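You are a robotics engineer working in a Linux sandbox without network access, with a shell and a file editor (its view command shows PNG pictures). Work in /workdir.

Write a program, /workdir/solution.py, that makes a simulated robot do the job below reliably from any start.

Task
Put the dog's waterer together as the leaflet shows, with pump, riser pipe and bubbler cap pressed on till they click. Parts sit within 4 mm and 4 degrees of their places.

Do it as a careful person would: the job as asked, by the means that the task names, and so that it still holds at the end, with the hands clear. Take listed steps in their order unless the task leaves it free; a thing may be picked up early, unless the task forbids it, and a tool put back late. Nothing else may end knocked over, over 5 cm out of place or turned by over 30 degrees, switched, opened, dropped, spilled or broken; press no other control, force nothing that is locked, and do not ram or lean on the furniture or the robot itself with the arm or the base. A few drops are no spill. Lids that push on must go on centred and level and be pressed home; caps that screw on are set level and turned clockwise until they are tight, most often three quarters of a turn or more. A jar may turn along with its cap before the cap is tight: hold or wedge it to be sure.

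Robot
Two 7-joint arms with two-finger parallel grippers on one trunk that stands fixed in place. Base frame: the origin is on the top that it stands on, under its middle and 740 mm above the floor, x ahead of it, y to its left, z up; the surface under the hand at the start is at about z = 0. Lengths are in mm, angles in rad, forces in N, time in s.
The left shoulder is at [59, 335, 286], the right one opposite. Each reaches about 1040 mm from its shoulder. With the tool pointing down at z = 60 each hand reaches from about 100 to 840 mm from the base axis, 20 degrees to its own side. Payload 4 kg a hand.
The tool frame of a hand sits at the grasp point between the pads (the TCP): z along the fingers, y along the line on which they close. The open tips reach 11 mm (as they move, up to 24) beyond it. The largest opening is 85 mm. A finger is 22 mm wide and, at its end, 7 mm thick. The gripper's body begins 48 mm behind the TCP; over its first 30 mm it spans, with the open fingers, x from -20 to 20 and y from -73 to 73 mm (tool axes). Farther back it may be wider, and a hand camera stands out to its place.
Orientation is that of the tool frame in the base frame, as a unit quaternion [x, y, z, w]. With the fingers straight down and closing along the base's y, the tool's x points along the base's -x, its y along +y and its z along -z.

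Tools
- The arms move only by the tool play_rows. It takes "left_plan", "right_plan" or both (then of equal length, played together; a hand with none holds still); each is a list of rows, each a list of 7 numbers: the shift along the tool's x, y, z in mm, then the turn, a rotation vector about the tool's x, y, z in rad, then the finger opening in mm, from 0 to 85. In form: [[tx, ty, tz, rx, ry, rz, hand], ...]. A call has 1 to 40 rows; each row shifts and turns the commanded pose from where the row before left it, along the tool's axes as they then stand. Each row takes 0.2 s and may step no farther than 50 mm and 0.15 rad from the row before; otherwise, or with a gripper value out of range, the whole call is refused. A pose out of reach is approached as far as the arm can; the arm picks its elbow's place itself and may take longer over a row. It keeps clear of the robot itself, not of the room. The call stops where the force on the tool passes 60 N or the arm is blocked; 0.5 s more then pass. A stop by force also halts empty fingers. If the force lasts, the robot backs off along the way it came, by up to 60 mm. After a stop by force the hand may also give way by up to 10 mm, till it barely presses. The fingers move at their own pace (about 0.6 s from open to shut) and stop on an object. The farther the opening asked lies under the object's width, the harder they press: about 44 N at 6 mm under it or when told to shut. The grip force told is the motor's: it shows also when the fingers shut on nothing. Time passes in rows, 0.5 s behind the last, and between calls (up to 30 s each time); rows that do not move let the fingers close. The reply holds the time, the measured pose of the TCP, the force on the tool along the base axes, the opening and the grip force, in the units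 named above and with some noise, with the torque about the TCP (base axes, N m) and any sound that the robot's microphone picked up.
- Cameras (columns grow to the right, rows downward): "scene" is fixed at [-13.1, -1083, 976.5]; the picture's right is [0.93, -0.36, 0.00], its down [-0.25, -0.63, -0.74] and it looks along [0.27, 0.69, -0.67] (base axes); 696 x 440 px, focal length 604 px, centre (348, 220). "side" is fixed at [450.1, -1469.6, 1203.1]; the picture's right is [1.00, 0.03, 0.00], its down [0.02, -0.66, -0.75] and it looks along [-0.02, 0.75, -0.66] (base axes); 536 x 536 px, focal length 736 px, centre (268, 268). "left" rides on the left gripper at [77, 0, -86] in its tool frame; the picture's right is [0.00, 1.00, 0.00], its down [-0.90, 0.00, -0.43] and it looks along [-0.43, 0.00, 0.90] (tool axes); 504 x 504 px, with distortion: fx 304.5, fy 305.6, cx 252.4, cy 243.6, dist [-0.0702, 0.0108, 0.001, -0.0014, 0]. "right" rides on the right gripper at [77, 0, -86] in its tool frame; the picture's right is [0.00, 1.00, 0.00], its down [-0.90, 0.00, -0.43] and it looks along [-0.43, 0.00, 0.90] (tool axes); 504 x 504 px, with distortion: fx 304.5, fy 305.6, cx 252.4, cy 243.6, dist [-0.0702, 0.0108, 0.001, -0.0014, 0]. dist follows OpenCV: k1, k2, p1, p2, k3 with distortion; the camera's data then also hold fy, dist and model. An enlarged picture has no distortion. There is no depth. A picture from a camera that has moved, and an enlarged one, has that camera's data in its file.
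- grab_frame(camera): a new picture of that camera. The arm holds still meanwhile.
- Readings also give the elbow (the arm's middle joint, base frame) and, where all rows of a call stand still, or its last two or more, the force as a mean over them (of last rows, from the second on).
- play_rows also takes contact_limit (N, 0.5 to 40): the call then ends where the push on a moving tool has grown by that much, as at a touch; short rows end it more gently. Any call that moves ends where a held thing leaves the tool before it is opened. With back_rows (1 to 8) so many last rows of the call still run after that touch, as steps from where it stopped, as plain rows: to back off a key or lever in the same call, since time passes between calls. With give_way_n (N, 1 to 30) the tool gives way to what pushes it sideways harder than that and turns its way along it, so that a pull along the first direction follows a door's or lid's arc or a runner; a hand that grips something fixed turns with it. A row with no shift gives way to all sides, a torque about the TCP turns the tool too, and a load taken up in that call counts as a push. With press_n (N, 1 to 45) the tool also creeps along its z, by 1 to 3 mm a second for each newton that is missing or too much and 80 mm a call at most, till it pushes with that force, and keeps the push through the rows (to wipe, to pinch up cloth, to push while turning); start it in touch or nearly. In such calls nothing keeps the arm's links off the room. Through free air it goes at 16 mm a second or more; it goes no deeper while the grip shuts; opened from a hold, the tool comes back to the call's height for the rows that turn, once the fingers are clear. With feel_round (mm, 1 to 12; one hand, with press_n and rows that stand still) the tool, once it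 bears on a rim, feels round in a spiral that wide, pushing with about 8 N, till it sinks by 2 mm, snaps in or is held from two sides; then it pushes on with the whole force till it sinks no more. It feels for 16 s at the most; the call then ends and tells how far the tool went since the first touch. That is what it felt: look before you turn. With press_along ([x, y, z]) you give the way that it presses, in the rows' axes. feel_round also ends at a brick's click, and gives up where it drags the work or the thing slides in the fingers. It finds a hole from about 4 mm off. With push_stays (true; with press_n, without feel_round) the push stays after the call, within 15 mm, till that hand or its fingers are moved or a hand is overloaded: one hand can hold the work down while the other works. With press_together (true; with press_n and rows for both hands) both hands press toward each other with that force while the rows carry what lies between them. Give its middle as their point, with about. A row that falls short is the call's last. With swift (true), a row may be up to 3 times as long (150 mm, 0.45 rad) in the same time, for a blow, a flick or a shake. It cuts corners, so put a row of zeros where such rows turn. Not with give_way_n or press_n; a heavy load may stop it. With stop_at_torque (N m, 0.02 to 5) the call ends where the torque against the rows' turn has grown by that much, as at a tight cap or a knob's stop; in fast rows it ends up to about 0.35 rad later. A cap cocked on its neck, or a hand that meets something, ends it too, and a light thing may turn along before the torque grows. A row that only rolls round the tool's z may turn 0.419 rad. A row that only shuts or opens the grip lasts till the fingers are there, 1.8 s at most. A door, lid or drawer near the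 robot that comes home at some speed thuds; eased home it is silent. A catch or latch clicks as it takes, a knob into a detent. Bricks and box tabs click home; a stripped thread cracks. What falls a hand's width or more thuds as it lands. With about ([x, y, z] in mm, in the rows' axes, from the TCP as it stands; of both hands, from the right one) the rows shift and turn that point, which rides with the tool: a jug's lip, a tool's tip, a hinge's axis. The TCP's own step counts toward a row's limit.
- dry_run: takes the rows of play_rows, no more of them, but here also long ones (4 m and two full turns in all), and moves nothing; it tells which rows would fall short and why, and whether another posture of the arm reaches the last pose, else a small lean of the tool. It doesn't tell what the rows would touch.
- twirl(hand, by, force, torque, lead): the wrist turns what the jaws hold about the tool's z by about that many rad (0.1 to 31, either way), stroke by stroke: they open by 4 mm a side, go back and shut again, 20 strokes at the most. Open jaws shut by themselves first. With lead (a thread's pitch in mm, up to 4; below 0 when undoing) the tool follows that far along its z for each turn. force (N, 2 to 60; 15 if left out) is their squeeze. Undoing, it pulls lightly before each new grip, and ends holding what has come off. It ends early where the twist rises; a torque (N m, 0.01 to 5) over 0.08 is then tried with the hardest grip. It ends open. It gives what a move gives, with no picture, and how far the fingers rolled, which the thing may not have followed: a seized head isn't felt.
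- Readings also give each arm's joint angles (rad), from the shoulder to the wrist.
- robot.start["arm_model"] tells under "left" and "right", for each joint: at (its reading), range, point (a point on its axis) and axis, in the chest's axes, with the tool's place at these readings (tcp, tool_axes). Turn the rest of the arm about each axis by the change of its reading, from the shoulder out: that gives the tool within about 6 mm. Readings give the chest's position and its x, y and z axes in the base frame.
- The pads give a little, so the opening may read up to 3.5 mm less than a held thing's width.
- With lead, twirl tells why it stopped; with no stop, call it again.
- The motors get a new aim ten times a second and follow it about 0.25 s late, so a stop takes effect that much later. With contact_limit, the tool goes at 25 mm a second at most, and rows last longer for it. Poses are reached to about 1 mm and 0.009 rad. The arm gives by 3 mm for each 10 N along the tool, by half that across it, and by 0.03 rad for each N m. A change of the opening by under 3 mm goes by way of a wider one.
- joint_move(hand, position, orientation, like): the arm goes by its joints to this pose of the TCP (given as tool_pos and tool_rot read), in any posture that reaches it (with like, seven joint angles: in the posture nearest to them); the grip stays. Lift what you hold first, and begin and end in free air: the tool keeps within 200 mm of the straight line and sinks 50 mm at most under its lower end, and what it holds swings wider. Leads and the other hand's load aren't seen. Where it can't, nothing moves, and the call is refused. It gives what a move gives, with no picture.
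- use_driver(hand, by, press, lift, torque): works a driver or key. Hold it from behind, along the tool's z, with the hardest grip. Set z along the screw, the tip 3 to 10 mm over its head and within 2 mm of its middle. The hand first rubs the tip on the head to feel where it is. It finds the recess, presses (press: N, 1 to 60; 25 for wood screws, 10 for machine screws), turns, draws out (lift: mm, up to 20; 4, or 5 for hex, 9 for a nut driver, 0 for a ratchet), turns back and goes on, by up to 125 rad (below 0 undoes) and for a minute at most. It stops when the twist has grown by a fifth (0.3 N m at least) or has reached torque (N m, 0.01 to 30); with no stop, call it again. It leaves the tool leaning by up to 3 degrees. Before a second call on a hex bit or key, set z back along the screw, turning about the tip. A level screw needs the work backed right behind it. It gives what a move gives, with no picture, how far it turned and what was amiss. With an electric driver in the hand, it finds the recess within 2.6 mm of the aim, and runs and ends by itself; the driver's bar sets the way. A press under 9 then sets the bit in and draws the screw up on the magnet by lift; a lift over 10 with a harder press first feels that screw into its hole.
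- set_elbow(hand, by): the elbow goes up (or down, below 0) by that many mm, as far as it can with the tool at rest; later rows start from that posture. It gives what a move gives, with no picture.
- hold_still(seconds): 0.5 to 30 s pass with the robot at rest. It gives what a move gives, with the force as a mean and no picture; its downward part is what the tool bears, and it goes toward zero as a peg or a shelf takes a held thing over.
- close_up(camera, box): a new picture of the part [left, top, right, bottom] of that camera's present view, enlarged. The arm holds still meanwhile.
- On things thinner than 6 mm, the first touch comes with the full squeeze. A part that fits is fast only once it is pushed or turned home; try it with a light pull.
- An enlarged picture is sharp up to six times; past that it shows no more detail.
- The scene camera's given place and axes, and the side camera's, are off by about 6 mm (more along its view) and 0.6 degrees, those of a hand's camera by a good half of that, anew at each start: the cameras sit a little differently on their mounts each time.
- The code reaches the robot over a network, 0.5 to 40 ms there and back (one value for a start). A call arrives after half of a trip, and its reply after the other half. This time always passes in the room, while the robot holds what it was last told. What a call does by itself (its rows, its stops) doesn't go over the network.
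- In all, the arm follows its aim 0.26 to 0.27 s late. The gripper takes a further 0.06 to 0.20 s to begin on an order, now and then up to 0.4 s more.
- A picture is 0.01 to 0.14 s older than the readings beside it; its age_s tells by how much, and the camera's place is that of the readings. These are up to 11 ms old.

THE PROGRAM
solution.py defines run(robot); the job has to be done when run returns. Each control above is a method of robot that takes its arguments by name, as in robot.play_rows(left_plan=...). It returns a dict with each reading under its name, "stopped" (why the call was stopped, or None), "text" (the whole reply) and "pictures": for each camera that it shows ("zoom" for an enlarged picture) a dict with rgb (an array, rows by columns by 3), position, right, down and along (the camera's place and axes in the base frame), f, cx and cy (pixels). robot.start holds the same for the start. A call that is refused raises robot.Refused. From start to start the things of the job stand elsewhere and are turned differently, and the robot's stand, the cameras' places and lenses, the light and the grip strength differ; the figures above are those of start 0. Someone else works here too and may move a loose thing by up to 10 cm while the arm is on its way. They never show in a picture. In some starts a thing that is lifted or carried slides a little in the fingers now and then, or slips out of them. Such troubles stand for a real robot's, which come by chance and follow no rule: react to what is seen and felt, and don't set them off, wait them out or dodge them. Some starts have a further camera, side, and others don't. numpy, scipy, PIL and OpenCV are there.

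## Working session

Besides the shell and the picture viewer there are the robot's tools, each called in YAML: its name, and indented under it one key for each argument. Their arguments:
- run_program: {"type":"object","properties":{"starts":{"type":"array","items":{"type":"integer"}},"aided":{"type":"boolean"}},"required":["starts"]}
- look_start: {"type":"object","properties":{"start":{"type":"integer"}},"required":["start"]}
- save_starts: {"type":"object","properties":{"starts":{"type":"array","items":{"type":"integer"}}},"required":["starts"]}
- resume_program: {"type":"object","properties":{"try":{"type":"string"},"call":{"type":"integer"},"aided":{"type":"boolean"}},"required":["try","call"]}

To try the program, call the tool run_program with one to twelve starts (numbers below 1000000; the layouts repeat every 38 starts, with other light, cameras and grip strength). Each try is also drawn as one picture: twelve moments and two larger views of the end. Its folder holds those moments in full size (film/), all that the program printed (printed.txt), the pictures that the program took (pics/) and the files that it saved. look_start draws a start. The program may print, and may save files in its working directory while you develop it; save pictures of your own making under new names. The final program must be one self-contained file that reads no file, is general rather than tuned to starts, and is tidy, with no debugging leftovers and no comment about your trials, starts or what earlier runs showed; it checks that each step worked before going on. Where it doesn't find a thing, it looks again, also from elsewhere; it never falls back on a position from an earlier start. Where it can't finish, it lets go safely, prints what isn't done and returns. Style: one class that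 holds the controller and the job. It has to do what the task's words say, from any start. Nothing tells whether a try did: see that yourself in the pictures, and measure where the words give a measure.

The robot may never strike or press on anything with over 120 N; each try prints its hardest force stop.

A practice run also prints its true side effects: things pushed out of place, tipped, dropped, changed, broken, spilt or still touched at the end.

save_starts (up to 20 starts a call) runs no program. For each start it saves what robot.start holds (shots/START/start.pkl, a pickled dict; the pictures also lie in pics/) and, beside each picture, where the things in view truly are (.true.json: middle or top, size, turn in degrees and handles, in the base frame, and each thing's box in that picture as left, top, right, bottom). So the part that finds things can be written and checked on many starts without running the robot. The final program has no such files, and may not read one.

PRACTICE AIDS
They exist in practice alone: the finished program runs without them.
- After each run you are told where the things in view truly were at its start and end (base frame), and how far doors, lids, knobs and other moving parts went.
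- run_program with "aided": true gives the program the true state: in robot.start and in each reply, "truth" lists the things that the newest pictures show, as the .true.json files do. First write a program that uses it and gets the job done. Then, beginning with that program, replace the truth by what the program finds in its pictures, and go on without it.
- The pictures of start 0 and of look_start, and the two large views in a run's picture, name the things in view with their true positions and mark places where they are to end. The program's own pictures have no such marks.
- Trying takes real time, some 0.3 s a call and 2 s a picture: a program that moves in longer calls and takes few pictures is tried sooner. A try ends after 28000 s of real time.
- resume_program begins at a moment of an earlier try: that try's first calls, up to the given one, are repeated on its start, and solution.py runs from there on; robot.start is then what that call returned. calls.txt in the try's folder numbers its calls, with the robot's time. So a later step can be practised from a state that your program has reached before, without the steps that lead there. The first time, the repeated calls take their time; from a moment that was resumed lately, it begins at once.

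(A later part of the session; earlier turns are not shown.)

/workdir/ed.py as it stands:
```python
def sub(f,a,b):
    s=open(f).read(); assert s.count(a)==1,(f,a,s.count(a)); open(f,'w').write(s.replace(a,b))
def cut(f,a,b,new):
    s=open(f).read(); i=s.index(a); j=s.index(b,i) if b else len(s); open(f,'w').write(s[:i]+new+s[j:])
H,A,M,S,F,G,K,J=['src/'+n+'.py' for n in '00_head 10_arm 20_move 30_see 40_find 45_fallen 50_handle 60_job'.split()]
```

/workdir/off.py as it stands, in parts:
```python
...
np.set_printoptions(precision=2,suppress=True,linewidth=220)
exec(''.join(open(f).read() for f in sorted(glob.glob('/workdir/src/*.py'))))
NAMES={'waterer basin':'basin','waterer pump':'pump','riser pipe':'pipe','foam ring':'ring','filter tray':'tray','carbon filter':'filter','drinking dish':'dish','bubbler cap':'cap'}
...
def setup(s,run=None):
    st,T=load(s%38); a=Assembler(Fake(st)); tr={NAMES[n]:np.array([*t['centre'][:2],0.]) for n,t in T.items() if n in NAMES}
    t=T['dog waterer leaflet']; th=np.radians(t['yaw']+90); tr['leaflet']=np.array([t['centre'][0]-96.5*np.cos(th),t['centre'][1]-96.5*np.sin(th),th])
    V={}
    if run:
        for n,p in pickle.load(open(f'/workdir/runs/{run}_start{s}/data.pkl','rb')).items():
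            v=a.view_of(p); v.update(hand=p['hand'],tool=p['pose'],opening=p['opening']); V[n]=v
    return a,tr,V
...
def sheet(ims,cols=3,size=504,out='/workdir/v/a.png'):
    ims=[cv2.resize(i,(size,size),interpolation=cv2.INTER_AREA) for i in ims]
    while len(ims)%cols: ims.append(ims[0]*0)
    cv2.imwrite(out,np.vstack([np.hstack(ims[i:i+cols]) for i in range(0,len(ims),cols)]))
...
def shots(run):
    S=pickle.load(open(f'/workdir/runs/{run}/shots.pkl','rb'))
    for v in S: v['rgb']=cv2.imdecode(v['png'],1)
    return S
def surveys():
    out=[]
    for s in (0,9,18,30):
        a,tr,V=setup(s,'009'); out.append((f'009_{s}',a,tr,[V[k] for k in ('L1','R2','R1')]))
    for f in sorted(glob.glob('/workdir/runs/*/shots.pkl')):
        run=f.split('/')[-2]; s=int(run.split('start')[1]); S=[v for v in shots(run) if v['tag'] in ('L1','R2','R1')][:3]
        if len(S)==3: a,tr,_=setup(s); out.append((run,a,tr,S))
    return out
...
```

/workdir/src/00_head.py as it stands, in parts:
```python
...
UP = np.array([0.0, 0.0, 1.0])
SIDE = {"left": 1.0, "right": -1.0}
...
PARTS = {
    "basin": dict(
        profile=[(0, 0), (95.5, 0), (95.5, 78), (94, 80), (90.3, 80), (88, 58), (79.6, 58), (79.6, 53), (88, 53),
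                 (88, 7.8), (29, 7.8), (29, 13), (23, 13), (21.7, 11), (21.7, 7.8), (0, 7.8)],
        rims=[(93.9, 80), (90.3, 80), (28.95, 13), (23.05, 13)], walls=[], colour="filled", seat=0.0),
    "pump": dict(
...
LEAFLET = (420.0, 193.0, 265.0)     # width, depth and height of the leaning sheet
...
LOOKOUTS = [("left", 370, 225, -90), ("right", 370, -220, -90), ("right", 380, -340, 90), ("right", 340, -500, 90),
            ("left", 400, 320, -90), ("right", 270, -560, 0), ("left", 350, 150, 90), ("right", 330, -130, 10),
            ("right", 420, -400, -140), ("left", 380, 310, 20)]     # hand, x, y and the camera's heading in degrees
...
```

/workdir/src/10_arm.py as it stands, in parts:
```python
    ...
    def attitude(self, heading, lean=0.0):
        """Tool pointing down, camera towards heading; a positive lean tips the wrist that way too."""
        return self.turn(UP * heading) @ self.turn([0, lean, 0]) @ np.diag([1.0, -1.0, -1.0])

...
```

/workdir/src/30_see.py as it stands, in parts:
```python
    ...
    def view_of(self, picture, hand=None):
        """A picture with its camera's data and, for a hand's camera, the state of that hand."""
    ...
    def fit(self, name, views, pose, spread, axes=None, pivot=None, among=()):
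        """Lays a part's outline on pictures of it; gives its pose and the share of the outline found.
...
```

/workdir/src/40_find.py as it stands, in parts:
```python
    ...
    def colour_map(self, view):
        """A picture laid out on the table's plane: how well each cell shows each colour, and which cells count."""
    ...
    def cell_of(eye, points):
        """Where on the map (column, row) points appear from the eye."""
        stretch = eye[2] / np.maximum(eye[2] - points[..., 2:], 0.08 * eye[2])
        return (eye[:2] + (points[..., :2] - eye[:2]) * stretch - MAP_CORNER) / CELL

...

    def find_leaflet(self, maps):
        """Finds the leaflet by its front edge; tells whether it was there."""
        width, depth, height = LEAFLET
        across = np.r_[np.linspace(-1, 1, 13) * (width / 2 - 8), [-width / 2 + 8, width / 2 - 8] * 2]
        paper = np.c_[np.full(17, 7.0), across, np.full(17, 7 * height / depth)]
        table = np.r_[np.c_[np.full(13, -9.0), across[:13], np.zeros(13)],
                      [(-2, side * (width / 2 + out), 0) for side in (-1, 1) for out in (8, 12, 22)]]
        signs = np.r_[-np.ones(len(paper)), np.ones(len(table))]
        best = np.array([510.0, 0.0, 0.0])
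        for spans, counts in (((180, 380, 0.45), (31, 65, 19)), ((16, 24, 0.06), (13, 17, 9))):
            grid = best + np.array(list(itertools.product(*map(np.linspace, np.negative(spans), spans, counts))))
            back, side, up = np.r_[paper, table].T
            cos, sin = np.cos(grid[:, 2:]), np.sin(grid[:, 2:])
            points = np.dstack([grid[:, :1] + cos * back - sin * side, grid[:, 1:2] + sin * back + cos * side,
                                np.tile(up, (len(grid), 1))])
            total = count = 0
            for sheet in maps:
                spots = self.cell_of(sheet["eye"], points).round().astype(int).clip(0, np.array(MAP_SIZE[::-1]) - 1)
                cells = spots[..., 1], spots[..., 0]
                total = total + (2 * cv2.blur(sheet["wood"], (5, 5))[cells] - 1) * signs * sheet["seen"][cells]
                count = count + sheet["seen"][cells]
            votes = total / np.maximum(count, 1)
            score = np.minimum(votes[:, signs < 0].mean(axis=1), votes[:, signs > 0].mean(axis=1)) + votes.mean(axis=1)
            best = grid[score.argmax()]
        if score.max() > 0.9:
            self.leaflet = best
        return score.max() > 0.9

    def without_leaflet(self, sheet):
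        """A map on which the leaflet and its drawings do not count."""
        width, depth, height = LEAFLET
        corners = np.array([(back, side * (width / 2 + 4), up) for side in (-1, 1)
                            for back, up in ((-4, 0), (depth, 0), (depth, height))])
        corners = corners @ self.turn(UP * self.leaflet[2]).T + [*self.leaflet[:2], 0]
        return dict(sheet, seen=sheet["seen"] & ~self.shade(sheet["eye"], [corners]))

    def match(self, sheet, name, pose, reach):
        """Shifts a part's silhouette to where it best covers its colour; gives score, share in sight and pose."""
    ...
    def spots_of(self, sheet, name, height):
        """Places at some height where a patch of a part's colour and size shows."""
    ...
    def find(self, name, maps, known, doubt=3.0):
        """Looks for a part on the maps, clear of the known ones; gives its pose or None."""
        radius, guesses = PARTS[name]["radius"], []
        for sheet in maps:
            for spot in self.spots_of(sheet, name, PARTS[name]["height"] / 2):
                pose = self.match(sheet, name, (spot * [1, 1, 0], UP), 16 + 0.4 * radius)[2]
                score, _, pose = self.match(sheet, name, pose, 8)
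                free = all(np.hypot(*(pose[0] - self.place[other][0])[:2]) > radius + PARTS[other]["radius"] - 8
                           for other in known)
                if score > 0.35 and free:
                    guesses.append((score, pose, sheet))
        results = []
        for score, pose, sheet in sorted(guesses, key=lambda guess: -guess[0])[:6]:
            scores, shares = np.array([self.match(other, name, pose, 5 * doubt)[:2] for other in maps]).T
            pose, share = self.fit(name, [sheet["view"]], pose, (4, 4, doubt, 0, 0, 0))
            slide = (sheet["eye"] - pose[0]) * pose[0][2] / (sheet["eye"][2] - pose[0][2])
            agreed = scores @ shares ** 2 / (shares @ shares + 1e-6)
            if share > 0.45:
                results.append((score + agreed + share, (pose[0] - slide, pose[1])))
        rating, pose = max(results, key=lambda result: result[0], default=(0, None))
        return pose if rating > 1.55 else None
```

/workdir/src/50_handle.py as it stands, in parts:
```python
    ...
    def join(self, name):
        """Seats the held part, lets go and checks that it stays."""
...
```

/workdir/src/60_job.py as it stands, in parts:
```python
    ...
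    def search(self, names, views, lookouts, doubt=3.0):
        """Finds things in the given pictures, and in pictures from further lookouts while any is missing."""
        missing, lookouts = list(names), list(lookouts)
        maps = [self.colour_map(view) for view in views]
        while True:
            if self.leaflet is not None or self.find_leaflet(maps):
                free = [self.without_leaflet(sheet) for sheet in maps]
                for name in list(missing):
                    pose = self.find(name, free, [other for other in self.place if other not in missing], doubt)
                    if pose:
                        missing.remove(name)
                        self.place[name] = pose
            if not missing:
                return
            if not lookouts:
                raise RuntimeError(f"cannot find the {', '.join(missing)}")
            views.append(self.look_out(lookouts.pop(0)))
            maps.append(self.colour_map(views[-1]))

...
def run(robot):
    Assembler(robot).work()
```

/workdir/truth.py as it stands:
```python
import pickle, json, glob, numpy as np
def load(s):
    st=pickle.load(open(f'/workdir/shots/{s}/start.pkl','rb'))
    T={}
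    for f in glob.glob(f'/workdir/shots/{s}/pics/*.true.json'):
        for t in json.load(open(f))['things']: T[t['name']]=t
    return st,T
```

```bash
cd /workdir; export OMP_NUM_THREADS=1 OPENBLAS_NUM_THREADS=1; cat > rv.py <<'EOF'
from off import *
import json,os
def pic(f):
    d=json.load(open(f[:-4]+'.json')); d['rgb']=cv2.imread(f)[:,:,::-1].copy(); return d
def runviews(run,kinds=('left','right')):
    """assembler, truth, list of whole-picture hand views of a run (tool pose from the first pictures, taken with the tool straight down)"""
    s=int(run.split('start')[1]); a,tr,_=setup(s); R=f'/workdir/runs/{run}/pics/'; rel={}
    for h in SIDE:
        v=a.view_of(pic(R+f'000_{h}.png')); T=np.diag([-1.,1,-1]); 
        v6=a.view_of(pic(sorted(glob.glob(R+f'*_{h}.png'))[1])); _,x,y,hd=LOOKOUTS[0 if h=='left' else 1]; A=a.attitude(np.radians(hd))
        rel[h]=(A.T@(v6['eye']-[x,y,320]),A.T@v6['axes'])
    V=[]
    for f in sorted(glob.glob(R+'*.png')):
        n,k=os.path.basename(f)[:-4].split('_')
        if k in kinds and n!='000':
            v=a.view_of(pic(f)); A=v['axes']@rel[k][1].T; u,_,w=np.linalg.svd(A); A=u@w
            v.update(hand=k,tool=(v['eye']-A@rel[k][0],A),opening=85.,tag=n+k); V.append(v)
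    return a,tr,V
if __name__=='__main__':
    a,tr,V=runviews('044_start355'); M=[a.colour_map(v) for v in V]; print(a.find_leaflet(M[:3]),a.leaflet,tr['leaflet'])
    a.place={n:(tr[n],UP) for n in PARTS if n!='pipe'}; ims=[]
    for v,m in zip(V,M):
        f=a.without_leaflet(m); p=(tr['pipe'],UP); sc,ar,pp=a.match(f,'pipe',p,12)
        print(v['tag'],'match %.2f area %.2f'%(sc,ar),pp[0]-p[0],'spots',[np.round(s[:2]).tolist() for s in a.spots_of(f,'pipe',38)], 'fit',a.fit('pipe',[v],pp,(4,4,3,0,0,0))[1])
        if ar>0.3:
            c=a.cell_of(m['eye'],tr['pipe']+38*UP).astype(int); w=np.s_[c[1]-40:c[1]+40,c[0]-40:c[0]+40]
            ims+=[m['rgb'][w][:,:,::-1].astype(np.uint8),np.dstack([m['pale'][w]*255,m['pale'][w]*255,(~f['seen'][w])*200]).astype(np.uint8)]
    sheet(ims,4,300)
EOF
python rv.py
```

```text
True [528.67 -71.25   0.05] [526.51 -11.68   0.02]
006left match 0.00 area 0.00 [-10.88 -10.88   0.  ] spots [[753.0, 442.0], [281.0, 579.0], [671.0, 213.0], [729.0, 378.0], [720.0, 347.0]] fit 0.0
011right match 0.00 area 0.00 [-10.88 -10.88   0.  ] spots [[278.0, 134.0], [285.0, -135.0], [2.0, -40.0], [388.0, -133.0], [272.0, 103.0]] fit 0.36180904522613067
015right match 0.00 area -0.00 [-10.88 -10.88   0.  ] spots [[719.0, -433.0], [763.0, -552.0], [721.0, -552.0], [288.0, -670.0], [726.0, -463.0]] fit 0.2663316582914573
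051right match 0.00 area 0.00 [-10.88 -10.88   0.  ] spots [[721.0, -712.0], [706.0, -663.0], [208.0, -685.0], [55.0, -685.0], [-41.0, -709.0]] fit 0.0
055left match 0.00 area 0.00 [-10.88 -10.88   0.  ] spots [[273.0, 534.0], [530.0, 532.0], [15.0, 534.0], [665.0, 200.0], [121.0, 505.0]] fit 0.0
059right match 0.00 area 0.00 [-10.88 -10.88   0.  ] spots [[-87.0, -651.0], [58.0, -692.0], [91.0, -692.0], [-89.0, -555.0]] fit 0.0
063left match 0.00 area 0.00 [-10.88 -10.88   0.  ] spots [[294.0, -206.0], [270.0, -6.0], [256.0, -204.0], [649.0, 168.0], [518.0, 163.0]] fit 0.0
068right match 0.00 area 0.00 [-10.88 -10.88   0.  ] spots [[284.0, 170.0], [216.0, 181.0], [154.0, 192.0], [252.0, -131.0], [335.0, -238.0]] fit 0.6363636363636364
072right match 0.00 area 0.00 [-10.88 -10.88   0.  ] spots [[262.0, -104.0], [279.0, -142.0], [723.0, -588.0], [725.0, -495.0]] fit 0.4228855721393035
075left match 0.00 area 0.00 [-10.88 -10.88   0.  ] spots [[604.0, 176.0], [526.0, 173.0], [220.0, 113.0], [44.0, 595.0], [448.0, 601.0]] fit 0.0Traceback (most recent call last):
  File "/workdir/rv.py", line 28, in <module>
    sheet(ims,4,300)
    ~~~~~^^^^^^^^^^^
  File "/workdir/off.py", line 23, in sheet
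    cv2.imwrite(out,np.vstack([np.hstack(ims[i:i+cols]) for i in range(0,len(ims),cols)]))
                    ~~~~~~~~~^^^^^^^^^^^^^^^^^^^^^^^^^^^^^^^^^^^^^^^^^^^^^^^^^^^^^^^^^^^^
    return _nx.concatenate(arrs, 0, dtype=dtype, casting=casting)
           ~~~~~~~~~~~~~~~^^^^^^^^^^^^^^^^^^^^^^^^^^^^^^^^^^^^^^^
ValueError: need at least one array to concatenate
```

View /workdir/v/a.png

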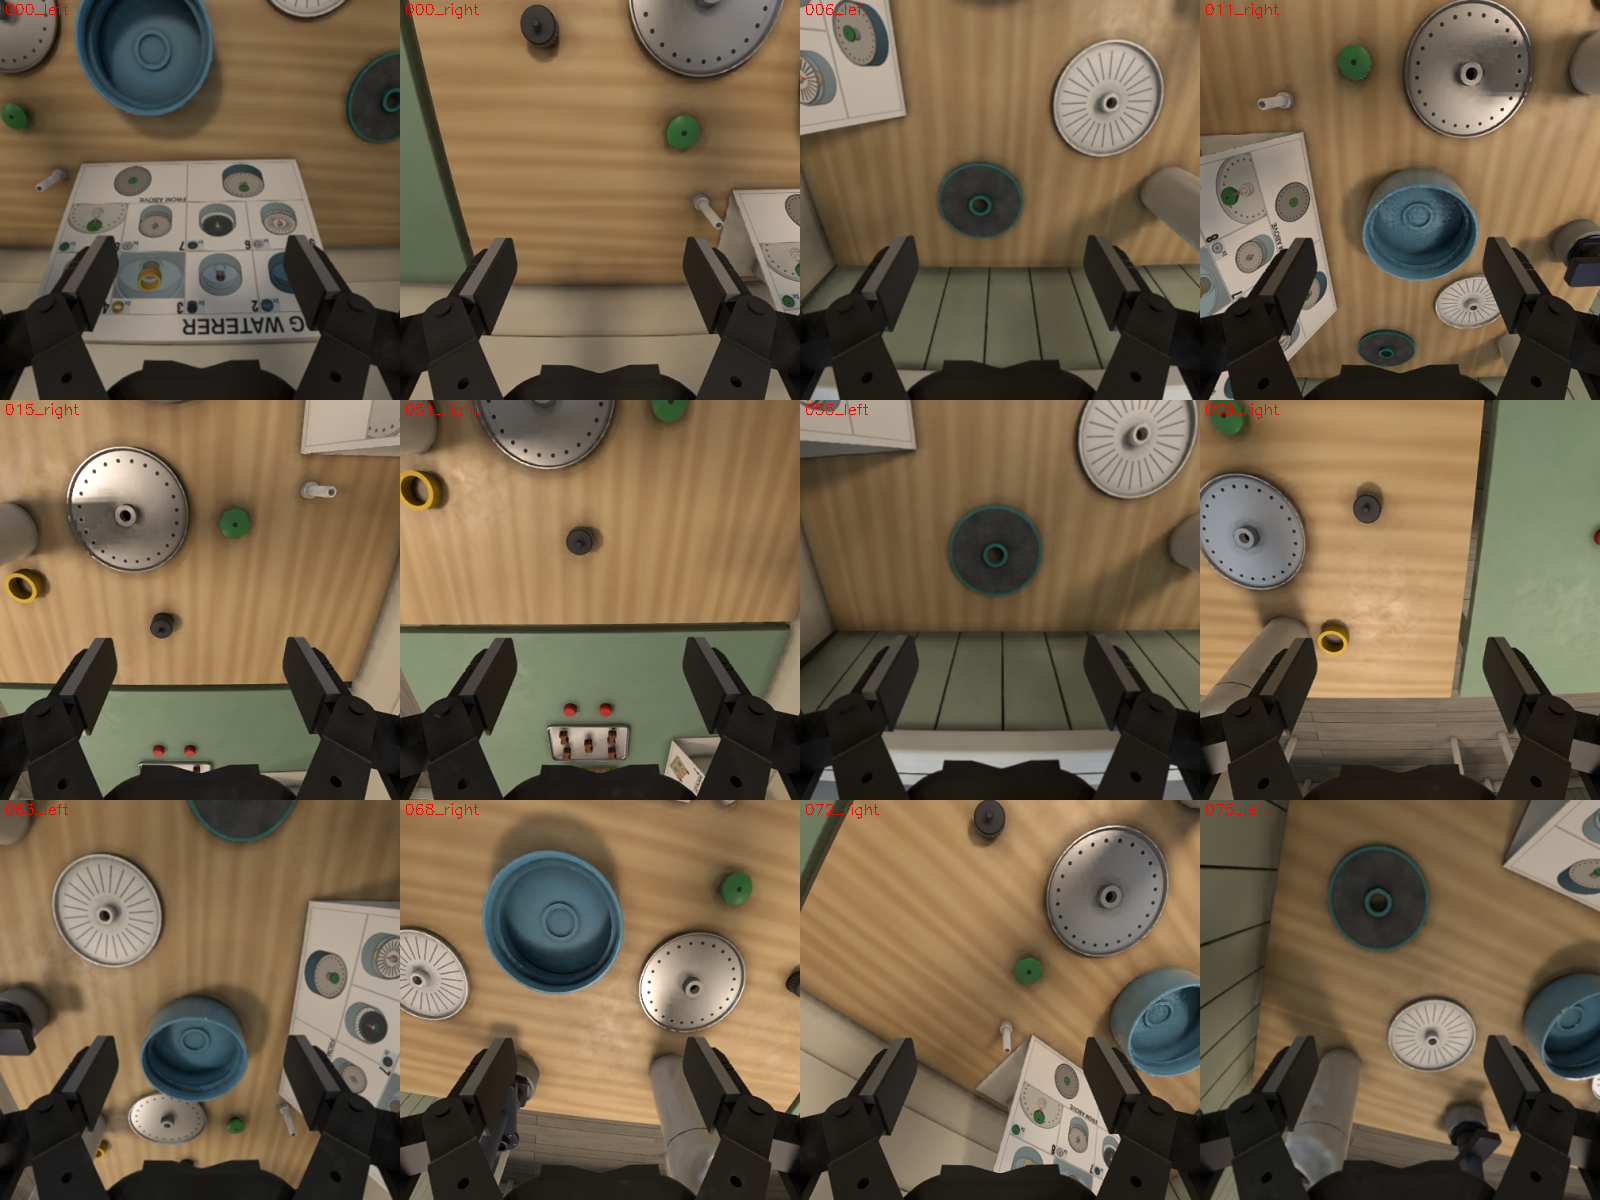

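```bash
cd /workdir; export OMP_NUM_THREADS=1 OPENBLAS_NUM_THREADS=1; cat > lf.py <<'EOF'
from rv import *
def allsurveys():
    out=surveys()
    for d in sorted(glob.glob('/workdir/runs/0[3-9]*/pics/015_right.png'))+sorted(glob.glob('/workdir/runs/0[3-9]*/pics/01[46]_right.png')):
        run=d.split('/')[-3]
        if os.path.exists(f'/workdir/runs/{run}/shots.pkl') or not os.path.exists(f'/workdir/runs/{run}/pics/000_left.png') or any(run==o[0] for o in out): continue
        a,tr,V=runviews(run); out.append((run,a,tr,V[:3]))
    return out
if __name__=='__main__':
    E=[]
    for run,a,tr,V in allsurveys():
        M=[a.colour_map(v) for v in V]; a.leaflet=None; t=time.time(); ok=a.find_leaflet(M); t=time.time()-t
        e=(a.leaflet-tr['leaflet'])*[1,1,57.3] if ok else np.full(3,999.); E.append(e)
        if abs(e[0])>7 or abs(e[1])>9 or abs(e[2])>2: print(run,e,tr['leaflet'],flush=True)
    E=np.array(E); print(len(E),np.median(E,axis=0),np.percentile(np.abs(E),[50,90,100],axis=0),t)
EOF
time python lf.py
```

```text
017_start5 [ 0.23 -2.94  2.31] [548.44 -53.43   0.14]
021_start31 [-0.97 14.45 -0.72] [561.63  33.05  -0.05]
044_start355 [  2.15 -59.57   1.86] [526.51 -11.68   0.02]
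044_start360 [-1.97 -9.68  0.14] [ 502.63 -224.95   -0.05]
043_start342 [ 3.03 11.05 -1.85] [561.63   0.95   0.05]
131 [0.44 1.39 0.01] [[ 1.83  2.38  0.59]
 [ 4.77  5.48  1.14]
 [ 5.49 59.57  2.31]] 0.23955202102661133
real	1m51.735s
user	1m45.369s
sys	0m4.065s
```

```bash
cd /workdir; export OMP_NUM_THREADS=1 OPENBLAS_NUM_THREADS=1; mkdir -p old/src_f; cp src/*.py old/src_f/; python - <<'EOF'
from ed import *
cut(F,'    def find_leaflet(','        for spans, counts in','''    def find_leaflet(self, maps):
        """Finds the leaflet by its front edge: paper behind it, and table in front of it and beyond its ends."""
        width, depth, height = LEAFLET
        paper = [(7, side, 7 * height / depth) for side in np.linspace(8 - width / 2, width / 2 - 8, 36)]
        table = [(-9, side, 0) for _, side, _ in paper[::2]]
        table += [(7, side * (width / 2 + out), 7 * height / depth) for side in (-1, 1) for out in range(8, 44, 7)]
        signs = np.r_[-np.ones(len(paper)), np.ones(len(table))]
        best = np.array([510.0, 0.0, 0.0])
''')
sub(F,'''        for spans, counts in (((180, 380, 0.45), (31, 65, 19)), ((16, 24, 0.06), (13, 17, 9))):
''','''        for spans, counts in (((180, 380, 0.45), (31, 39, 19)), ((24, 90, 0.08), (13, 31, 9)),
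                              ((6, 10, 0.03), (7, 11, 7))):
''')
sub(F,'''            self.leaflet = best
        return score.max() > 0.9
''','''            self.leaflet = best
''')
sub(J,'''            if self.leaflet is not None or self.find_leaflet(maps):
''','''            if len(maps) > 2:
                self.find_leaflet(maps)
            if self.leaflet is not None:
''')
sub('lf.py','ok=a.find_leaflet(M);','a.find_leaflet(M); ok=a.leaflet is not None;')
EOF
time python lf.py
```

```text
009_18 [ 1.37 -9.05  2.43] [ 502.63 -224.95   -0.05]
017_start6 [ 4.49 -3.32  2.44] [565.51 107.32   0.02]
018_start6 [ 4.49 -1.32  2.44] [565.51 107.32   0.02]
131 [0.26 0.37 0.03] [[1.56 2.05 0.57]
 [4.49 5.37 1.45]
 [6.37 9.05 2.44]] 0.3550746440887451
real	1m51.188s
user	1m47.913s
sys	0m3.985s
```

```bash
cd /workdir; export OMP_NUM_THREADS=1 OPENBLAS_NUM_THREADS=1; cat > sv.py <<'EOF'
from lf import *
import off,sys
src=''.join(open(f).read() for f in sorted(glob.glob('/workdir/src/*.py')))
src=src.replace("        return pose if rating > 1.55 else None","        LOG.append((name,rating,pose,results))\n        return pose if rating > 1.55 else None").replace("        if score.max() > 0.9:\n            self.leaflet","        LOG.append(('leaflet',score.max(),None,[]))\n        if score.max() > 0.9:\n            self.leaflet")
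ns={'LOG':[]}; exec(src,ns); off.Assembler=ns['Assembler']; LOG=ns['LOG']; R={}
for run,a,tr,V in allsurveys():
    if sys.argv[1:] and not any(k in run for k in sys.argv[1:]): continue
    LOG.clear()
    try:
        a.search(['basin'],V,[],doubt=10.); a.search(["tray", "dish", "filter", "ring", "cap", "pump", "pipe"],V,[])
    except RuntimeError as e: print(run,e)
    for n,r,p,res in LOG:
        err=0 if p is None else np.hypot(*(p[0]-tr[n])[:2]); wrong=max([q for q,pp in res if np.hypot(*(pp[0]-tr[n])[:2])>25],default=0)
        R.setdefault(n,[]).append((r,err,wrong))
        if (r<(1.9 if n!='leaflet' else 1.2)) or err>12 or wrong>1.4: print(run,n,'rating %.2f err %.1f wrong %.2f'%(r,err,wrong),flush=True)
for n,v in R.items(): v=np.array(v); print(n,len(v),'rating',np.percentile(v[:,0],[0,5,50]),'err',np.percentile(v[:,1],[50,100]),'wrong',v[:,2].max())
EOF
time python sv.py
```

```text
009_9 cannot find the cap, pump
009_9 cap rating 0.00 err 0.0 wrong 0.00
009_9 pump rating 0.00 err 0.0 wrong 0.00
009_18 cannot find the ring, cap
009_18 ring rating 0.00 err 0.0 wrong 0.00
009_18 cap rating 0.00 err 0.0 wrong 0.00
009_18 pump rating 2.20 err 14.3 wrong 0.00
009_18 pipe rating 2.41 err 12.4 wrong 0.00
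017_start2 cannot find the filter
017_start2 filter rating 0.00 err 0.0 wrong 0.00
017_start2 pump rating 2.10 err 6.0 wrong 1.41
017_start3 tray rating 1.67 err 1.5 wrong 0.00
017_start3 filter rating 1.87 err 4.1 wrong 0.00
017_start4 pump rating 1.63 err 2.5 wrong 0.00
017_start6 tray rating 2.35 err 1.2 wrong 1.46
018_start3 tray rating 1.67 err 4.1 wrong 1.32
018_start4 pump rating 1.83 err 3.0 wrong 0.00
018_start6 tray rating 2.36 err 1.3 wrong 1.41
018_start7 cannot find the pump
018_start7 pump rating 0.00 err 0.0 wrong 0.00
018_start8 cannot find the basin
018_start8 basin rating 1.38 err 8.6 wrong 0.00
020_start23 cannot find the basin
020_start23 basin rating 0.00 err 0.0 wrong 0.00
020_start3 tray rating 1.65 err 4.1 wrong 0.00
020_start8 cannot find the basin
020_start8 basin rating 1.42 err 11.8 wrong 0.00
021_start24 pipe rating 1.89 err 7.5 wrong 0.00
021_start25 cannot find the pump
021_start25 pump rating 0.00 err 0.0 wrong 0.00
021_start28 cannot find the pump
021_start28 pump rating 0.00 err 0.0 wrong 0.00
021_start29 cannot find the filter
021_start29 filter rating 0.00 err 0.0 wrong 0.00
021_start31 tray rating 2.27 err 13.9 wrong 0.00
021_start32 cannot find the pipe
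021_start32 pipe rating 0.00 err 0.0 wrong 0.00
022_start25 cannot find the pump
022_start25 pump rating 0.00 err 0.0 wrong 0.00
022_start28 cannot find the pump
022_start28 pump rating 0.00 err 0.0 wrong 0.00
022_start33 cap rating 1.72 err 4.6 wrong 0.00
023_start101 cannot find the pump
023_start101 tray rating 1.88 err 2.8 wrong 0.00
023_start101 pump rating 0.00 err 0.0 wrong 0.00
023_start13 cannot find the tray
023_start13 tray rating 0.00 err 0.0 wrong 0.00
023_start13 dish rating 2.68 err 4.6 wrong 2.12
023_start9 cannot find the cap, pump
023_start9 cap rating 0.00 err 0.0 wrong 0.00
023_start9 pump rating 0.00 err 0.0 wrong 0.00
024_start101 cannot find the tray, pump
024_start101 tray rating 0.00 err 0.0 wrong 0.00
024_start101 pump rating 0.00 err 0.0 wrong 0.00
024_start102 filter rating 1.88 err 6.3 wrong 0.00
024_start104 cannot find the pump
024_start104 pump rating 0.00 err 0.0 wrong 0.00
025_start105 cannot find the filter
025_start105 filter rating 0.00 err 0.0 wrong 0.00
025_start107 cannot find the basin
025_start107 basin rating 0.00 err 0.0 wrong 0.00
025_start108 cannot find the pipe
025_start108 pipe rating 0.00 err 0.0 wrong 0.00
026_start105 cannot find the filter
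026_start105 filter rating 0.00 err 0.0 wrong 0.00
026_start107 cannot find the basin
026_start107 basin rating 0.00 err 0.0 wrong 0.00
026_start108 cannot find the pipe
026_start108 pipe rating 0.00 err 0.0 wrong 0.00
028_start109 cannot find the cap
028_start109 cap rating 0.00 err 0.0 wrong 0.00
028_start111 tray rating 2.07 err 2.5 wrong 1.49
033_start109 cannot find the cap
033_start109 cap rating 0.00 err 0.0 wrong 0.00
034_start109 cannot find the cap
034_start109 cap rating 0.00 err 0.0 wrong 0.00
035_start114 tray rating 1.63 err 2.0 wrong 0.00
036_start204 basin rating 1.89 err 5.1 wrong 0.00
036_start257 cannot find the filter
036_start257 filter rating 0.00 err 0.0 wrong 0.00
036_start274 cannot find the basin
036_start274 basin rating 1.36 err 10.8 wrong 0.00
036_start276 cannot find the pipe
036_start276 pipe rating 0.00 err 0.0 wrong 0.00
038_start314 cannot find the pipe
038_start314 pipe rating 0.00 err 0.0 wrong 0.00
038_start315 tray rating 1.85 err 4.3 wrong 0.00
038_start322 cannot find the ring, cap
038_start322 ring rating 0.00 err 0.0 wrong 0.00
038_start322 cap rating 0.00 err 0.0 wrong 0.00
038_start322 pump rating 1.80 err 2.1 wrong 0.00bash:  3913 Killed                     python sv.py

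real	5m34.484s
user	4m37.961s
sys	0m33.955s
```

```bash
cd /workdir; export OMP_NUM_THREADS=1 OPENBLAS_NUM_THREADS=1; sed -i 's/^for run,a,tr,V in allsurveys():/S=allsurveys()\nwhile S:\n    run,a,tr,V=S.pop(0)/' sv.py; time python sv.py 038_start32 040_ 042_ 043_ 044_ | grep -v "rating 0.00"
```

```text
038_start322 cannot find the ring, cap
038_start322 pump rating 1.80 err 2.1 wrong 0.00
042_start329 cannot find the pump
042_start332 cannot find the pump
042_start337 cannot find the cap
043_start349 cannot find the pump
044_start351 cannot find the cap
044_start352 cannot find the pipe
044_start352 pipe rating 1.30 err 768.6 wrong 1.30
044_start353 tray rating 1.84 err 4.7 wrong 0.00
044_start360 cannot find the ring, cap
042_start328 tray rating 1.79 err 3.0 wrong 0.00
042_start330 dish rating 1.84 err 1.6 wrong 0.00
042_start330 filter rating 1.69 err 1.3 wrong 0.00
042_start333 cannot find the filter
042_start336 cannot find the pipe
043_start341 dish rating 1.73 err 5.0 wrong 0.00
043_start344 cannot find the tray
043_start344 tray rating 1.55 err 1.2 wrong 0.00
043_start344 filter rating 1.87 err 2.7 wrong 0.00
043_start345 dish rating 1.87 err 4.3 wrong 0.00
043_start346 pump rating 1.76 err 1.0 wrong 0.00
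044_start350 cannot find the basin
044_start350 basin rating 1.41 err 3.4 wrong 0.00
044_start356 basin rating 1.80 err 5.4 wrong 0.00
leaflet 83 rating [1.55 1.55 1.63] err [0. 0.] wrong 0.0
basin 42 rating [1.41 2.05 2.5 ] err [3.4  8.23] wrong 0.0
tray 41 rating [1.55 1.84 2.34] err [ 3.2  10.38] wrong 1.3749176160007202
dish 41 rating [1.73 1.87 2.36] err [3.7 6.7] wrong 0.0
filter 41 rating [0.   1.87 2.57] err [4.09 8.09] wrong 0.0
ring 41 rating [0.   2.23 2.61] err [3.27 9.21] wrong 0.0
cap 41 rating [0.   0.   2.77] err [3.63 8.77] wrong 0.0
pump 41 rating [0.   0.   2.31] err [3.45 8.28] wrong 1.3457056809981287
pipe 41 rating [0.   2.12 2.39] err [  3.42 768.64] wrong 1.3768748020635317
real	2m29.673s
user	2m27.916s
sys	0m1.617s
```

```bash
cd /workdir && ls && wc -l src/*.py && cat src/60_job.py
```

```text
__pycache__
b_init.pkl
b_out.pkl
build.sh
bundle.py
col.pkl
dev_a.py
dev_b.py
dev_c.py
dev_collect.py
dev_d.py
dev_e.py
dev_f.py
devlog.py
e1.py
ed.py
expo.pkl
far.out
fitshape.py
gapat.py
geo.py
good.out
kin.new
kin.out
kin.py
kin2.py
lf.py
lg.sh
lib.py
mkins.py
mont.py
off.py
old
pics
probe1.py
probe2.py
probe3.py
probe4.py
runs
rv.py
shots
solution.py
src
st1.py
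start0
strip.py
summ.py
summ.txt
sv.py
t1.py
t10.py
t11.py
t12.py
t13.py
t14.py
t15.py
t16.py
t17.py
t18.py
t19.py
t2.py
t20.py
t21.py
t22.py
t23.py
t24.py
t25.py
t26.py
t27.py
t28.py
t3.py
t4.py
t5.py
t6.py
t7.py
t8.py
t9.py
truth.py
v
v1.py
w1.py
w2.py
w3.py
w4.py
w5.py
   93 src/00_head.py
  221 src/10_arm.py
  141 src/20_move.py
  269 src/30_see.py
  154 src/40_find.py
  171 src/45_fallen.py
  429 src/50_handle.py
  127 src/60_job.py
 1605 total

    # ------------------------------------------------------------------ the job

    def look_out(self, lookout):
        """A picture of the table from one of the lookouts."""
        hand, x, y, heading = lookout
        if abs(self.pose(OTHER[hand])[0][1] - y) < 380:
            self.park(OTHER[hand])
        self.swing(hand, np.array([x, y, 320.0]), self.attitude(np.radians(heading)))
        return self.look(hand)

    def search(self, names, views, lookouts, doubt=3.0):
        """Finds things in the given pictures, and in pictures from further lookouts while any is missing."""
        missing, lookouts = list(names), list(lookouts)
        maps = [self.colour_map(view) for view in views]
        while True:
            if len(maps) > 2:
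                self.find_leaflet(maps)
            if self.leaflet is not None:
                free = [self.without_leaflet(sheet) for sheet in maps]
                for name in list(missing):
                    pose = self.find(name, free, [other for other in self.place if other not in missing], doubt)
                    if pose:
                        missing.remove(name)
                        self.place[name] = pose
            if not missing:
                return
            if not lookouts:
                raise RuntimeError(f"cannot find the {', '.join(missing)}")
            views.append(self.look_out(lookouts.pop(0)))
            maps.append(self.colour_map(views[-1]))

    def calibrate(self, hand):
        """Looks at the basin from four poses to learn how the hand's camera sits."""
        self.park(OTHER[hand])
        for _ in range(3):
            foot, views = self.place["basin"][0], []
            for roll, height, aside in ((-1.55, 180, 0), (1.6, 180, 0), (1.6, 280, 70), (1.6, 280, -70)):
                axes = self.attitude(self.bearing(hand, foot) + SIDE[hand] * roll)
                (self.go if aside else self.swing)(hand, foot + height * UP + aside * axes[:, 1], axes)
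                views.append(self.look(hand, foot + 40 * UP, 120))
            if self.solve_mount(hand, views) > 0.55:
                return
            self.mount[hand] = np.zeros(6)
            self.search(["basin"], [self.look(hand)], LOOKOUTS, doubt=10.0)
        raise RuntimeError(f"the {hand} camera cannot measure the basin")

    def survey(self):
        """Finds the leaflet and all parts, and calibrates both cameras."""
        for hand in SIDE:
            position, _ = self.pose(hand)
            self.go(hand, np.array([min(position[0], 410), position[1], 285]))
        views = [self.look_out(lookout) for lookout in LOOKOUTS[:3]]
        self.search(["basin"], views, LOOKOUTS[3:], doubt=10.0)
        self.calibrate("left")
        by_left = self.place["basin"][0]
        self.calibrate("right")
        if np.linalg.norm(by_left - self.place["basin"][0]) < 4:
            self.offset["left"] = by_left - self.place["basin"][0]
        self.search(["tray", "dish", "filter", "ring", "cap", "pump", "pipe"], views, LOOKOUTS[len(views):])
        for name, (foot, _) in self.place.items():
            self.walls = np.maximum(self.walls, foot[:2] + PARTS[name]["radius"] + [45, 10])

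    def install(self, name):
        """Gets one part onto its seat, from wherever it lies or falls."""
        drags = 0
        for attempt in range(18):
            if self.seated(name):
                return
            try:
                grip = self.choose_grip(name, camera_inward=attempt % 3 == 2, tight=drags > 0)
                drags = 0 if grip else drags + 1
                if not grip:
                    self.drag_clear(name, 1.3 * max(drags - 2, 0))
                elif self.pick(name, *grip) or (name in DISCS and attempt > 1):    # a disc may go in with any grip
                    self.join(name)
                    return
                elif self.set_down():
                    continue
            except RuntimeError as trouble:
                print(f"The {name}: {trouble}.")
                self.free_hands()
            self.recover(name)
        raise RuntimeError(f"the {name} would not go in")

    def free_hands(self):
        """Puts down what is still held, and lifts both hands."""
        if self.held:
            hand = self.held["hand"]
            try:
                self.check_grip()
                self.set_down()
            except RuntimeError:
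                if self.holds():
                    self.glide(hand, self.pose(hand)[0] * [1, 1, 0], step=5, contact_limit=3)
                if self.held:
                    self.release()
        for hand in SIDE:
            self.rise(hand, 185)
            if self.opening[hand] < 85:
                self.set_fingers(hand, 85.0)

    def work(self):
        """Does the job, takes the hands clear and tells how it went."""
        try:
            self.survey()
            for name in ORDER:
                self.install(name)
                self.done.append(name)
        except Exception as trouble:
            print(f"Stopped: {trouble}.")
        try:
            self.free_hands()
            for hand in SIDE:
                self.park(hand)
        except RuntimeError as trouble:
            print(f"The hands are not parked: {trouble}.")
        if len(self.done) < len(ORDER):
            print(f"Not put in: {', '.join(ORDER[len(self.done):])}.")
        elif not self.snapped("cap"):
            print("All parts are in, but one that had clicked has come loose again.")
        else:
            print("The waterer is put together.")


def run(robot):
    Assembler(robot).work()
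```

```bash
cd /workdir && cat src/40_find.py
```

```text
    # ------------------------------------------------------------------ finding things

    def colour_map(self, view):
        """A picture laid out on the table's plane: how well each cell shows each colour, and which cells count."""
        rows, columns = np.mgrid[:MAP_SIZE[0], :MAP_SIZE[1]]
        cells = np.dstack([MAP_CORNER[0] + CELL * columns, MAP_CORNER[1] + CELL * rows, 0 * rows])
        pixels = self.project(view, cells).astype(np.float32)
        seen = np.kron(self.in_sight(view, cells[1::2, 1::2], 4.0), np.ones((2, 2), bool))
        rgb = cv2.remap(view["rgb"].astype(np.float32), pixels[..., 0], pixels[..., 1], cv2.INTER_LINEAR)
        red, green, blue = np.moveaxis(np.log(6 + rgb), 2, 0)
        warm, yellow = red - green, green - blue
        wood = seen & (np.abs(warm - 0.17) < 0.16) & (np.abs(yellow - 0.33) < 0.16)
        wood &= (np.abs(cells[..., 0] - 350) < 300) & (np.abs(cells[..., 1] + 90) < 520)
        warm, yellow, light = (tone - (np.median(tone[wood]) if wood.sum() > 300 else usual)
                               for tone, usual in ((warm, 0.16), (yellow, 0.31), (green, 4.95)))

        def ramp(value, none, full):
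            return ((value - none) / (full - none)).clip(0, 1)

        cold = -0.47 * warm - 0.88 * yellow
        grey = ramp(cold, 0.1, 0.18) * ramp(warm, -0.38, -0.28)
        teal = ramp(warm, -0.33, -0.45) * ramp(np.abs(yellow + 0.27), 0.14, 0.08)
        dark = grey * ramp(light, -0.25, -0.5)
        eye = self.camera(view)[0]
        for hand in SIDE:
            column = self.circle(52, 0, HEADINGS) + self.shoulder(hand) * [1, 1, 0]
            seen &= ~self.shade(eye, [np.r_[column, column + 330 * UP]])
        sheet = dict(view=view, rgb=rgb, hand=None, eye=eye, axes=np.diag([1.0, 1.0, -1.0]), dist=None,
                     focal=np.full(2, eye[2] / CELL), centre=(eye[:2] - MAP_CORNER) / CELL, seen=seen,
                     wood=ramp(np.hypot(warm, yellow), 0.2, 0.11), grey=grey, dark=dark,
                     pale=grey * ramp(light, -0.6, -0.25), carbon=np.maximum(dark, teal),
                     blue=ramp(warm, -0.25, -0.35) * ramp(yellow, -0.29, -0.37),
                     yellow=ramp(yellow, 0.2, 0.4) * ramp(warm, -0.35, -0.2),
                     green=ramp(warm, -0.3, -0.45) * ramp(yellow, -0.17, -0.05))
        sheet["filled"] = np.max([sheet[PARTS[name]["colour"]] for name in self.done] + [sheet["blue"]], axis=0)
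        return sheet

    @staticmethod
    def cell_of(eye, points):
        """Where on the map (column, row) points appear from the eye."""
        stretch = eye[2] / np.maximum(eye[2] - points[..., 2:], 0.08 * eye[2])
        return (eye[:2] + (points[..., :2] - eye[:2]) * stretch - MAP_CORNER) / CELL

    def shade(self, eye, bodies):
        """The cells that convex bodies, each given by its corners, hide from the eye."""
        mask = np.zeros(MAP_SIZE, np.uint8)
        for corners in bodies:
            eighths = np.round(8 * self.cell_of(eye, corners)).astype(np.int32)
            cv2.fillConvexPoly(mask, cv2.convexHull(eighths), 1, shift=3)
        return mask > 0

    def silhouette(self, eye, name, pose):
        """The cells that a part hides from the eye."""
        angles, frame = np.linspace(0, 2 * np.pi, 21), self.frame_of(pose[1])
        rings = [pose[0] + self.circle(max(radius - CELL / 2, 0), height, angles) @ frame.T
                 for radius, height in PARTS[name]["profile"]]
        pairs = list(zip(rings, rings[1:] + rings[:1]))
        if name == "ring":
            return self.shade(eye, [np.r_[a[k:k + 2], b[k:k + 2]] for a, b in pairs for k in range(20)])
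        return self.shade(eye, [np.r_[a, b] for a, b in pairs])

    def find_leaflet(self, maps):
        """Finds the leaflet by its front edge: paper behind it, and table in front of it and beyond its ends."""
        width, depth, height = LEAFLET
        paper = [(7, side, 7 * height / depth) for side in np.linspace(8 - width / 2, width / 2 - 8, 36)]
        table = [(-9, side, 0) for _, side, _ in paper[::2]]
        table += [(7, side * (width / 2 + out), 7 * height / depth) for side in (-1, 1) for out in range(8, 44, 7)]
        signs = np.r_[-np.ones(len(paper)), np.ones(len(table))]
        best = np.array([510.0, 0.0, 0.0])
        for spans, counts in (((180, 380, 0.45), (31, 39, 19)), ((24, 90, 0.08), (13, 31, 9)),
                              ((6, 10, 0.03), (7, 11, 7))):
            grid = best + np.array(list(itertools.product(*map(np.linspace, np.negative(spans), spans, counts))))
            back, side, up = np.r_[paper, table].T
            cos, sin = np.cos(grid[:, 2:]), np.sin(grid[:, 2:])
            points = np.dstack([grid[:, :1] + cos * back - sin * side, grid[:, 1:2] + sin * back + cos * side,
                                np.tile(up, (len(grid), 1))])
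            total = count = 0
            for sheet in maps:
                spots = self.cell_of(sheet["eye"], points).round().astype(int).clip(0, np.array(MAP_SIZE[::-1]) - 1)
                cells = spots[..., 1], spots[..., 0]
                total = total + (2 * cv2.blur(sheet["wood"], (5, 5))[cells] - 1) * signs * sheet["seen"][cells]
                count = count + sheet["seen"][cells]
            votes = total / np.maximum(count, 1)
            score = np.minimum(votes[:, signs < 0].mean(axis=1), votes[:, signs > 0].mean(axis=1)) + votes.mean(axis=1)
            best = grid[score.argmax()]
        if score.max() > 0.9:
            self.leaflet = best

    def without_leaflet(self, sheet):
        """A map on which the leaflet and its drawings do not count."""
        width, depth, height = LEAFLET
        corners = np.array([(back, side * (width / 2 + 4), up) for side in (-1, 1)
                            for back, up in ((-4, 0), (depth, 0), (depth, height))])
        corners = corners @ self.turn(UP * self.leaflet[2]).T + [*self.leaflet[:2], 0]
        return dict(sheet, seen=sheet["seen"] & ~self.shade(sheet["eye"], [corners]))

    def match(self, sheet, name, pose, reach):
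        """Shifts a part's silhouette to where it best covers its colour; gives score, share in sight and pose."""
        inside = self.silhouette(sheet["eye"], name, pose)
        x, y, width, height = cv2.boundingRect(inside.astype(np.uint8))
        border, reach = 5, int(reach / CELL)
        margin = border + reach
        if not width or min(x, y) < margin or x + width + margin > MAP_SIZE[1] or y + height + margin > MAP_SIZE[0]:
            return 0.0, 0.0, pose
        inside = inside[y - border:y + height + border, x - border:x + width + border].astype(np.float32)
        round_it = cv2.dilate(inside, cv2.getStructuringElement(cv2.MORPH_ELLIPSE, (2 * border + 1,) * 2)) - inside
        window = np.s_[y - margin:y + height + margin, x - margin:x + width + margin]
        seen = sheet["seen"][window].astype(np.float32)
        colour = seen * sheet[PARTS[name]["colour"]][window].astype(np.float32)
        hits, area, spill, rim = (cv2.matchTemplate(layer, mask, cv2.TM_CCORR) / mask.sum()
                                  for mask in (inside, round_it) for layer in (colour, seen))
        score = (hits / np.maximum(area, 0.55) - spill / np.maximum(rim, 0.3)) * (0.8 + 0.2 * area)
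        row, column = np.unravel_index(score.argmax(), score.shape)
        shrink = 1 - self.middle(name, pose)[2] / sheet["eye"][2]
        shift = CELL * shrink * np.array([column - reach, row - reach, 0])
        return float(score[row, column]), float(area[reach, reach]), (pose[0] + shift, pose[1])

    def spots_of(self, sheet, name, height):
        """Places at some height where a patch of a part's colour and size shows."""
        colour = (sheet[PARTS[name]["colour"]] * sheet["seen"]).astype(np.float32)
        size = PARTS[name]["radius"] / CELL
        near, far = (cv2.blur(cv2.blur(colour, (int(k * size),) * 2), (int(k * size),) * 2) for k in (1.1, 2.8))
        patch, spots = near - far, []
        for _ in range(5):
            _, strength, _, (column, row) = cv2.minMaxLoc(patch)
            if strength < 0.08:
                break
            cv2.circle(patch, (column, row), int(1.5 * size + 8), 0, -1)
            cell = MAP_CORNER + CELL * np.array([column, row])
            spots.append(cell + (sheet["eye"][:2] - cell) * height / sheet["eye"][2])
        return [np.r_[spot, height] for spot in spots if -90 < spot[0] < 800 and -790 < spot[1] < 620]

    def find(self, name, maps, known, doubt=3.0):
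        """Looks for a part on the maps, clear of the known ones; gives its pose or None."""
        radius, guesses = PARTS[name]["radius"], []
        for sheet in maps:
            for spot in self.spots_of(sheet, name, PARTS[name]["height"] / 2):
                pose = self.match(sheet, name, (spot * [1, 1, 0], UP), 16 + 0.4 * radius)[2]
                score, _, pose = self.match(sheet, name, pose, 8)
                free = all(np.hypot(*(pose[0] - self.place[other][0])[:2]) > radius + PARTS[other]["radius"] - 8
                           for other in known)
                if score > 0.35 and free:
                    guesses.append((score, pose, sheet))
        results = []
        for score, pose, sheet in sorted(guesses, key=lambda guess: -guess[0])[:6]:
            scores, shares = np.array([self.match(other, name, pose, 5 * doubt)[:2] for other in maps]).T
            pose, share = self.fit(name, [sheet["view"]], pose, (4, 4, doubt, 0, 0, 0))
            slide = (sheet["eye"] - pose[0]) * pose[0][2] / (sheet["eye"][2] - pose[0][2])
            agreed = scores @ shares ** 2 / (shares @ shares + 1e-6)
            if share > 0.45:
                results.append((score + agreed + share, (pose[0] - slide, pose[1])))
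        rating, pose = max(results, key=lambda result: result[0], default=(0, None))
        return pose if rating > 1.55 else None
```

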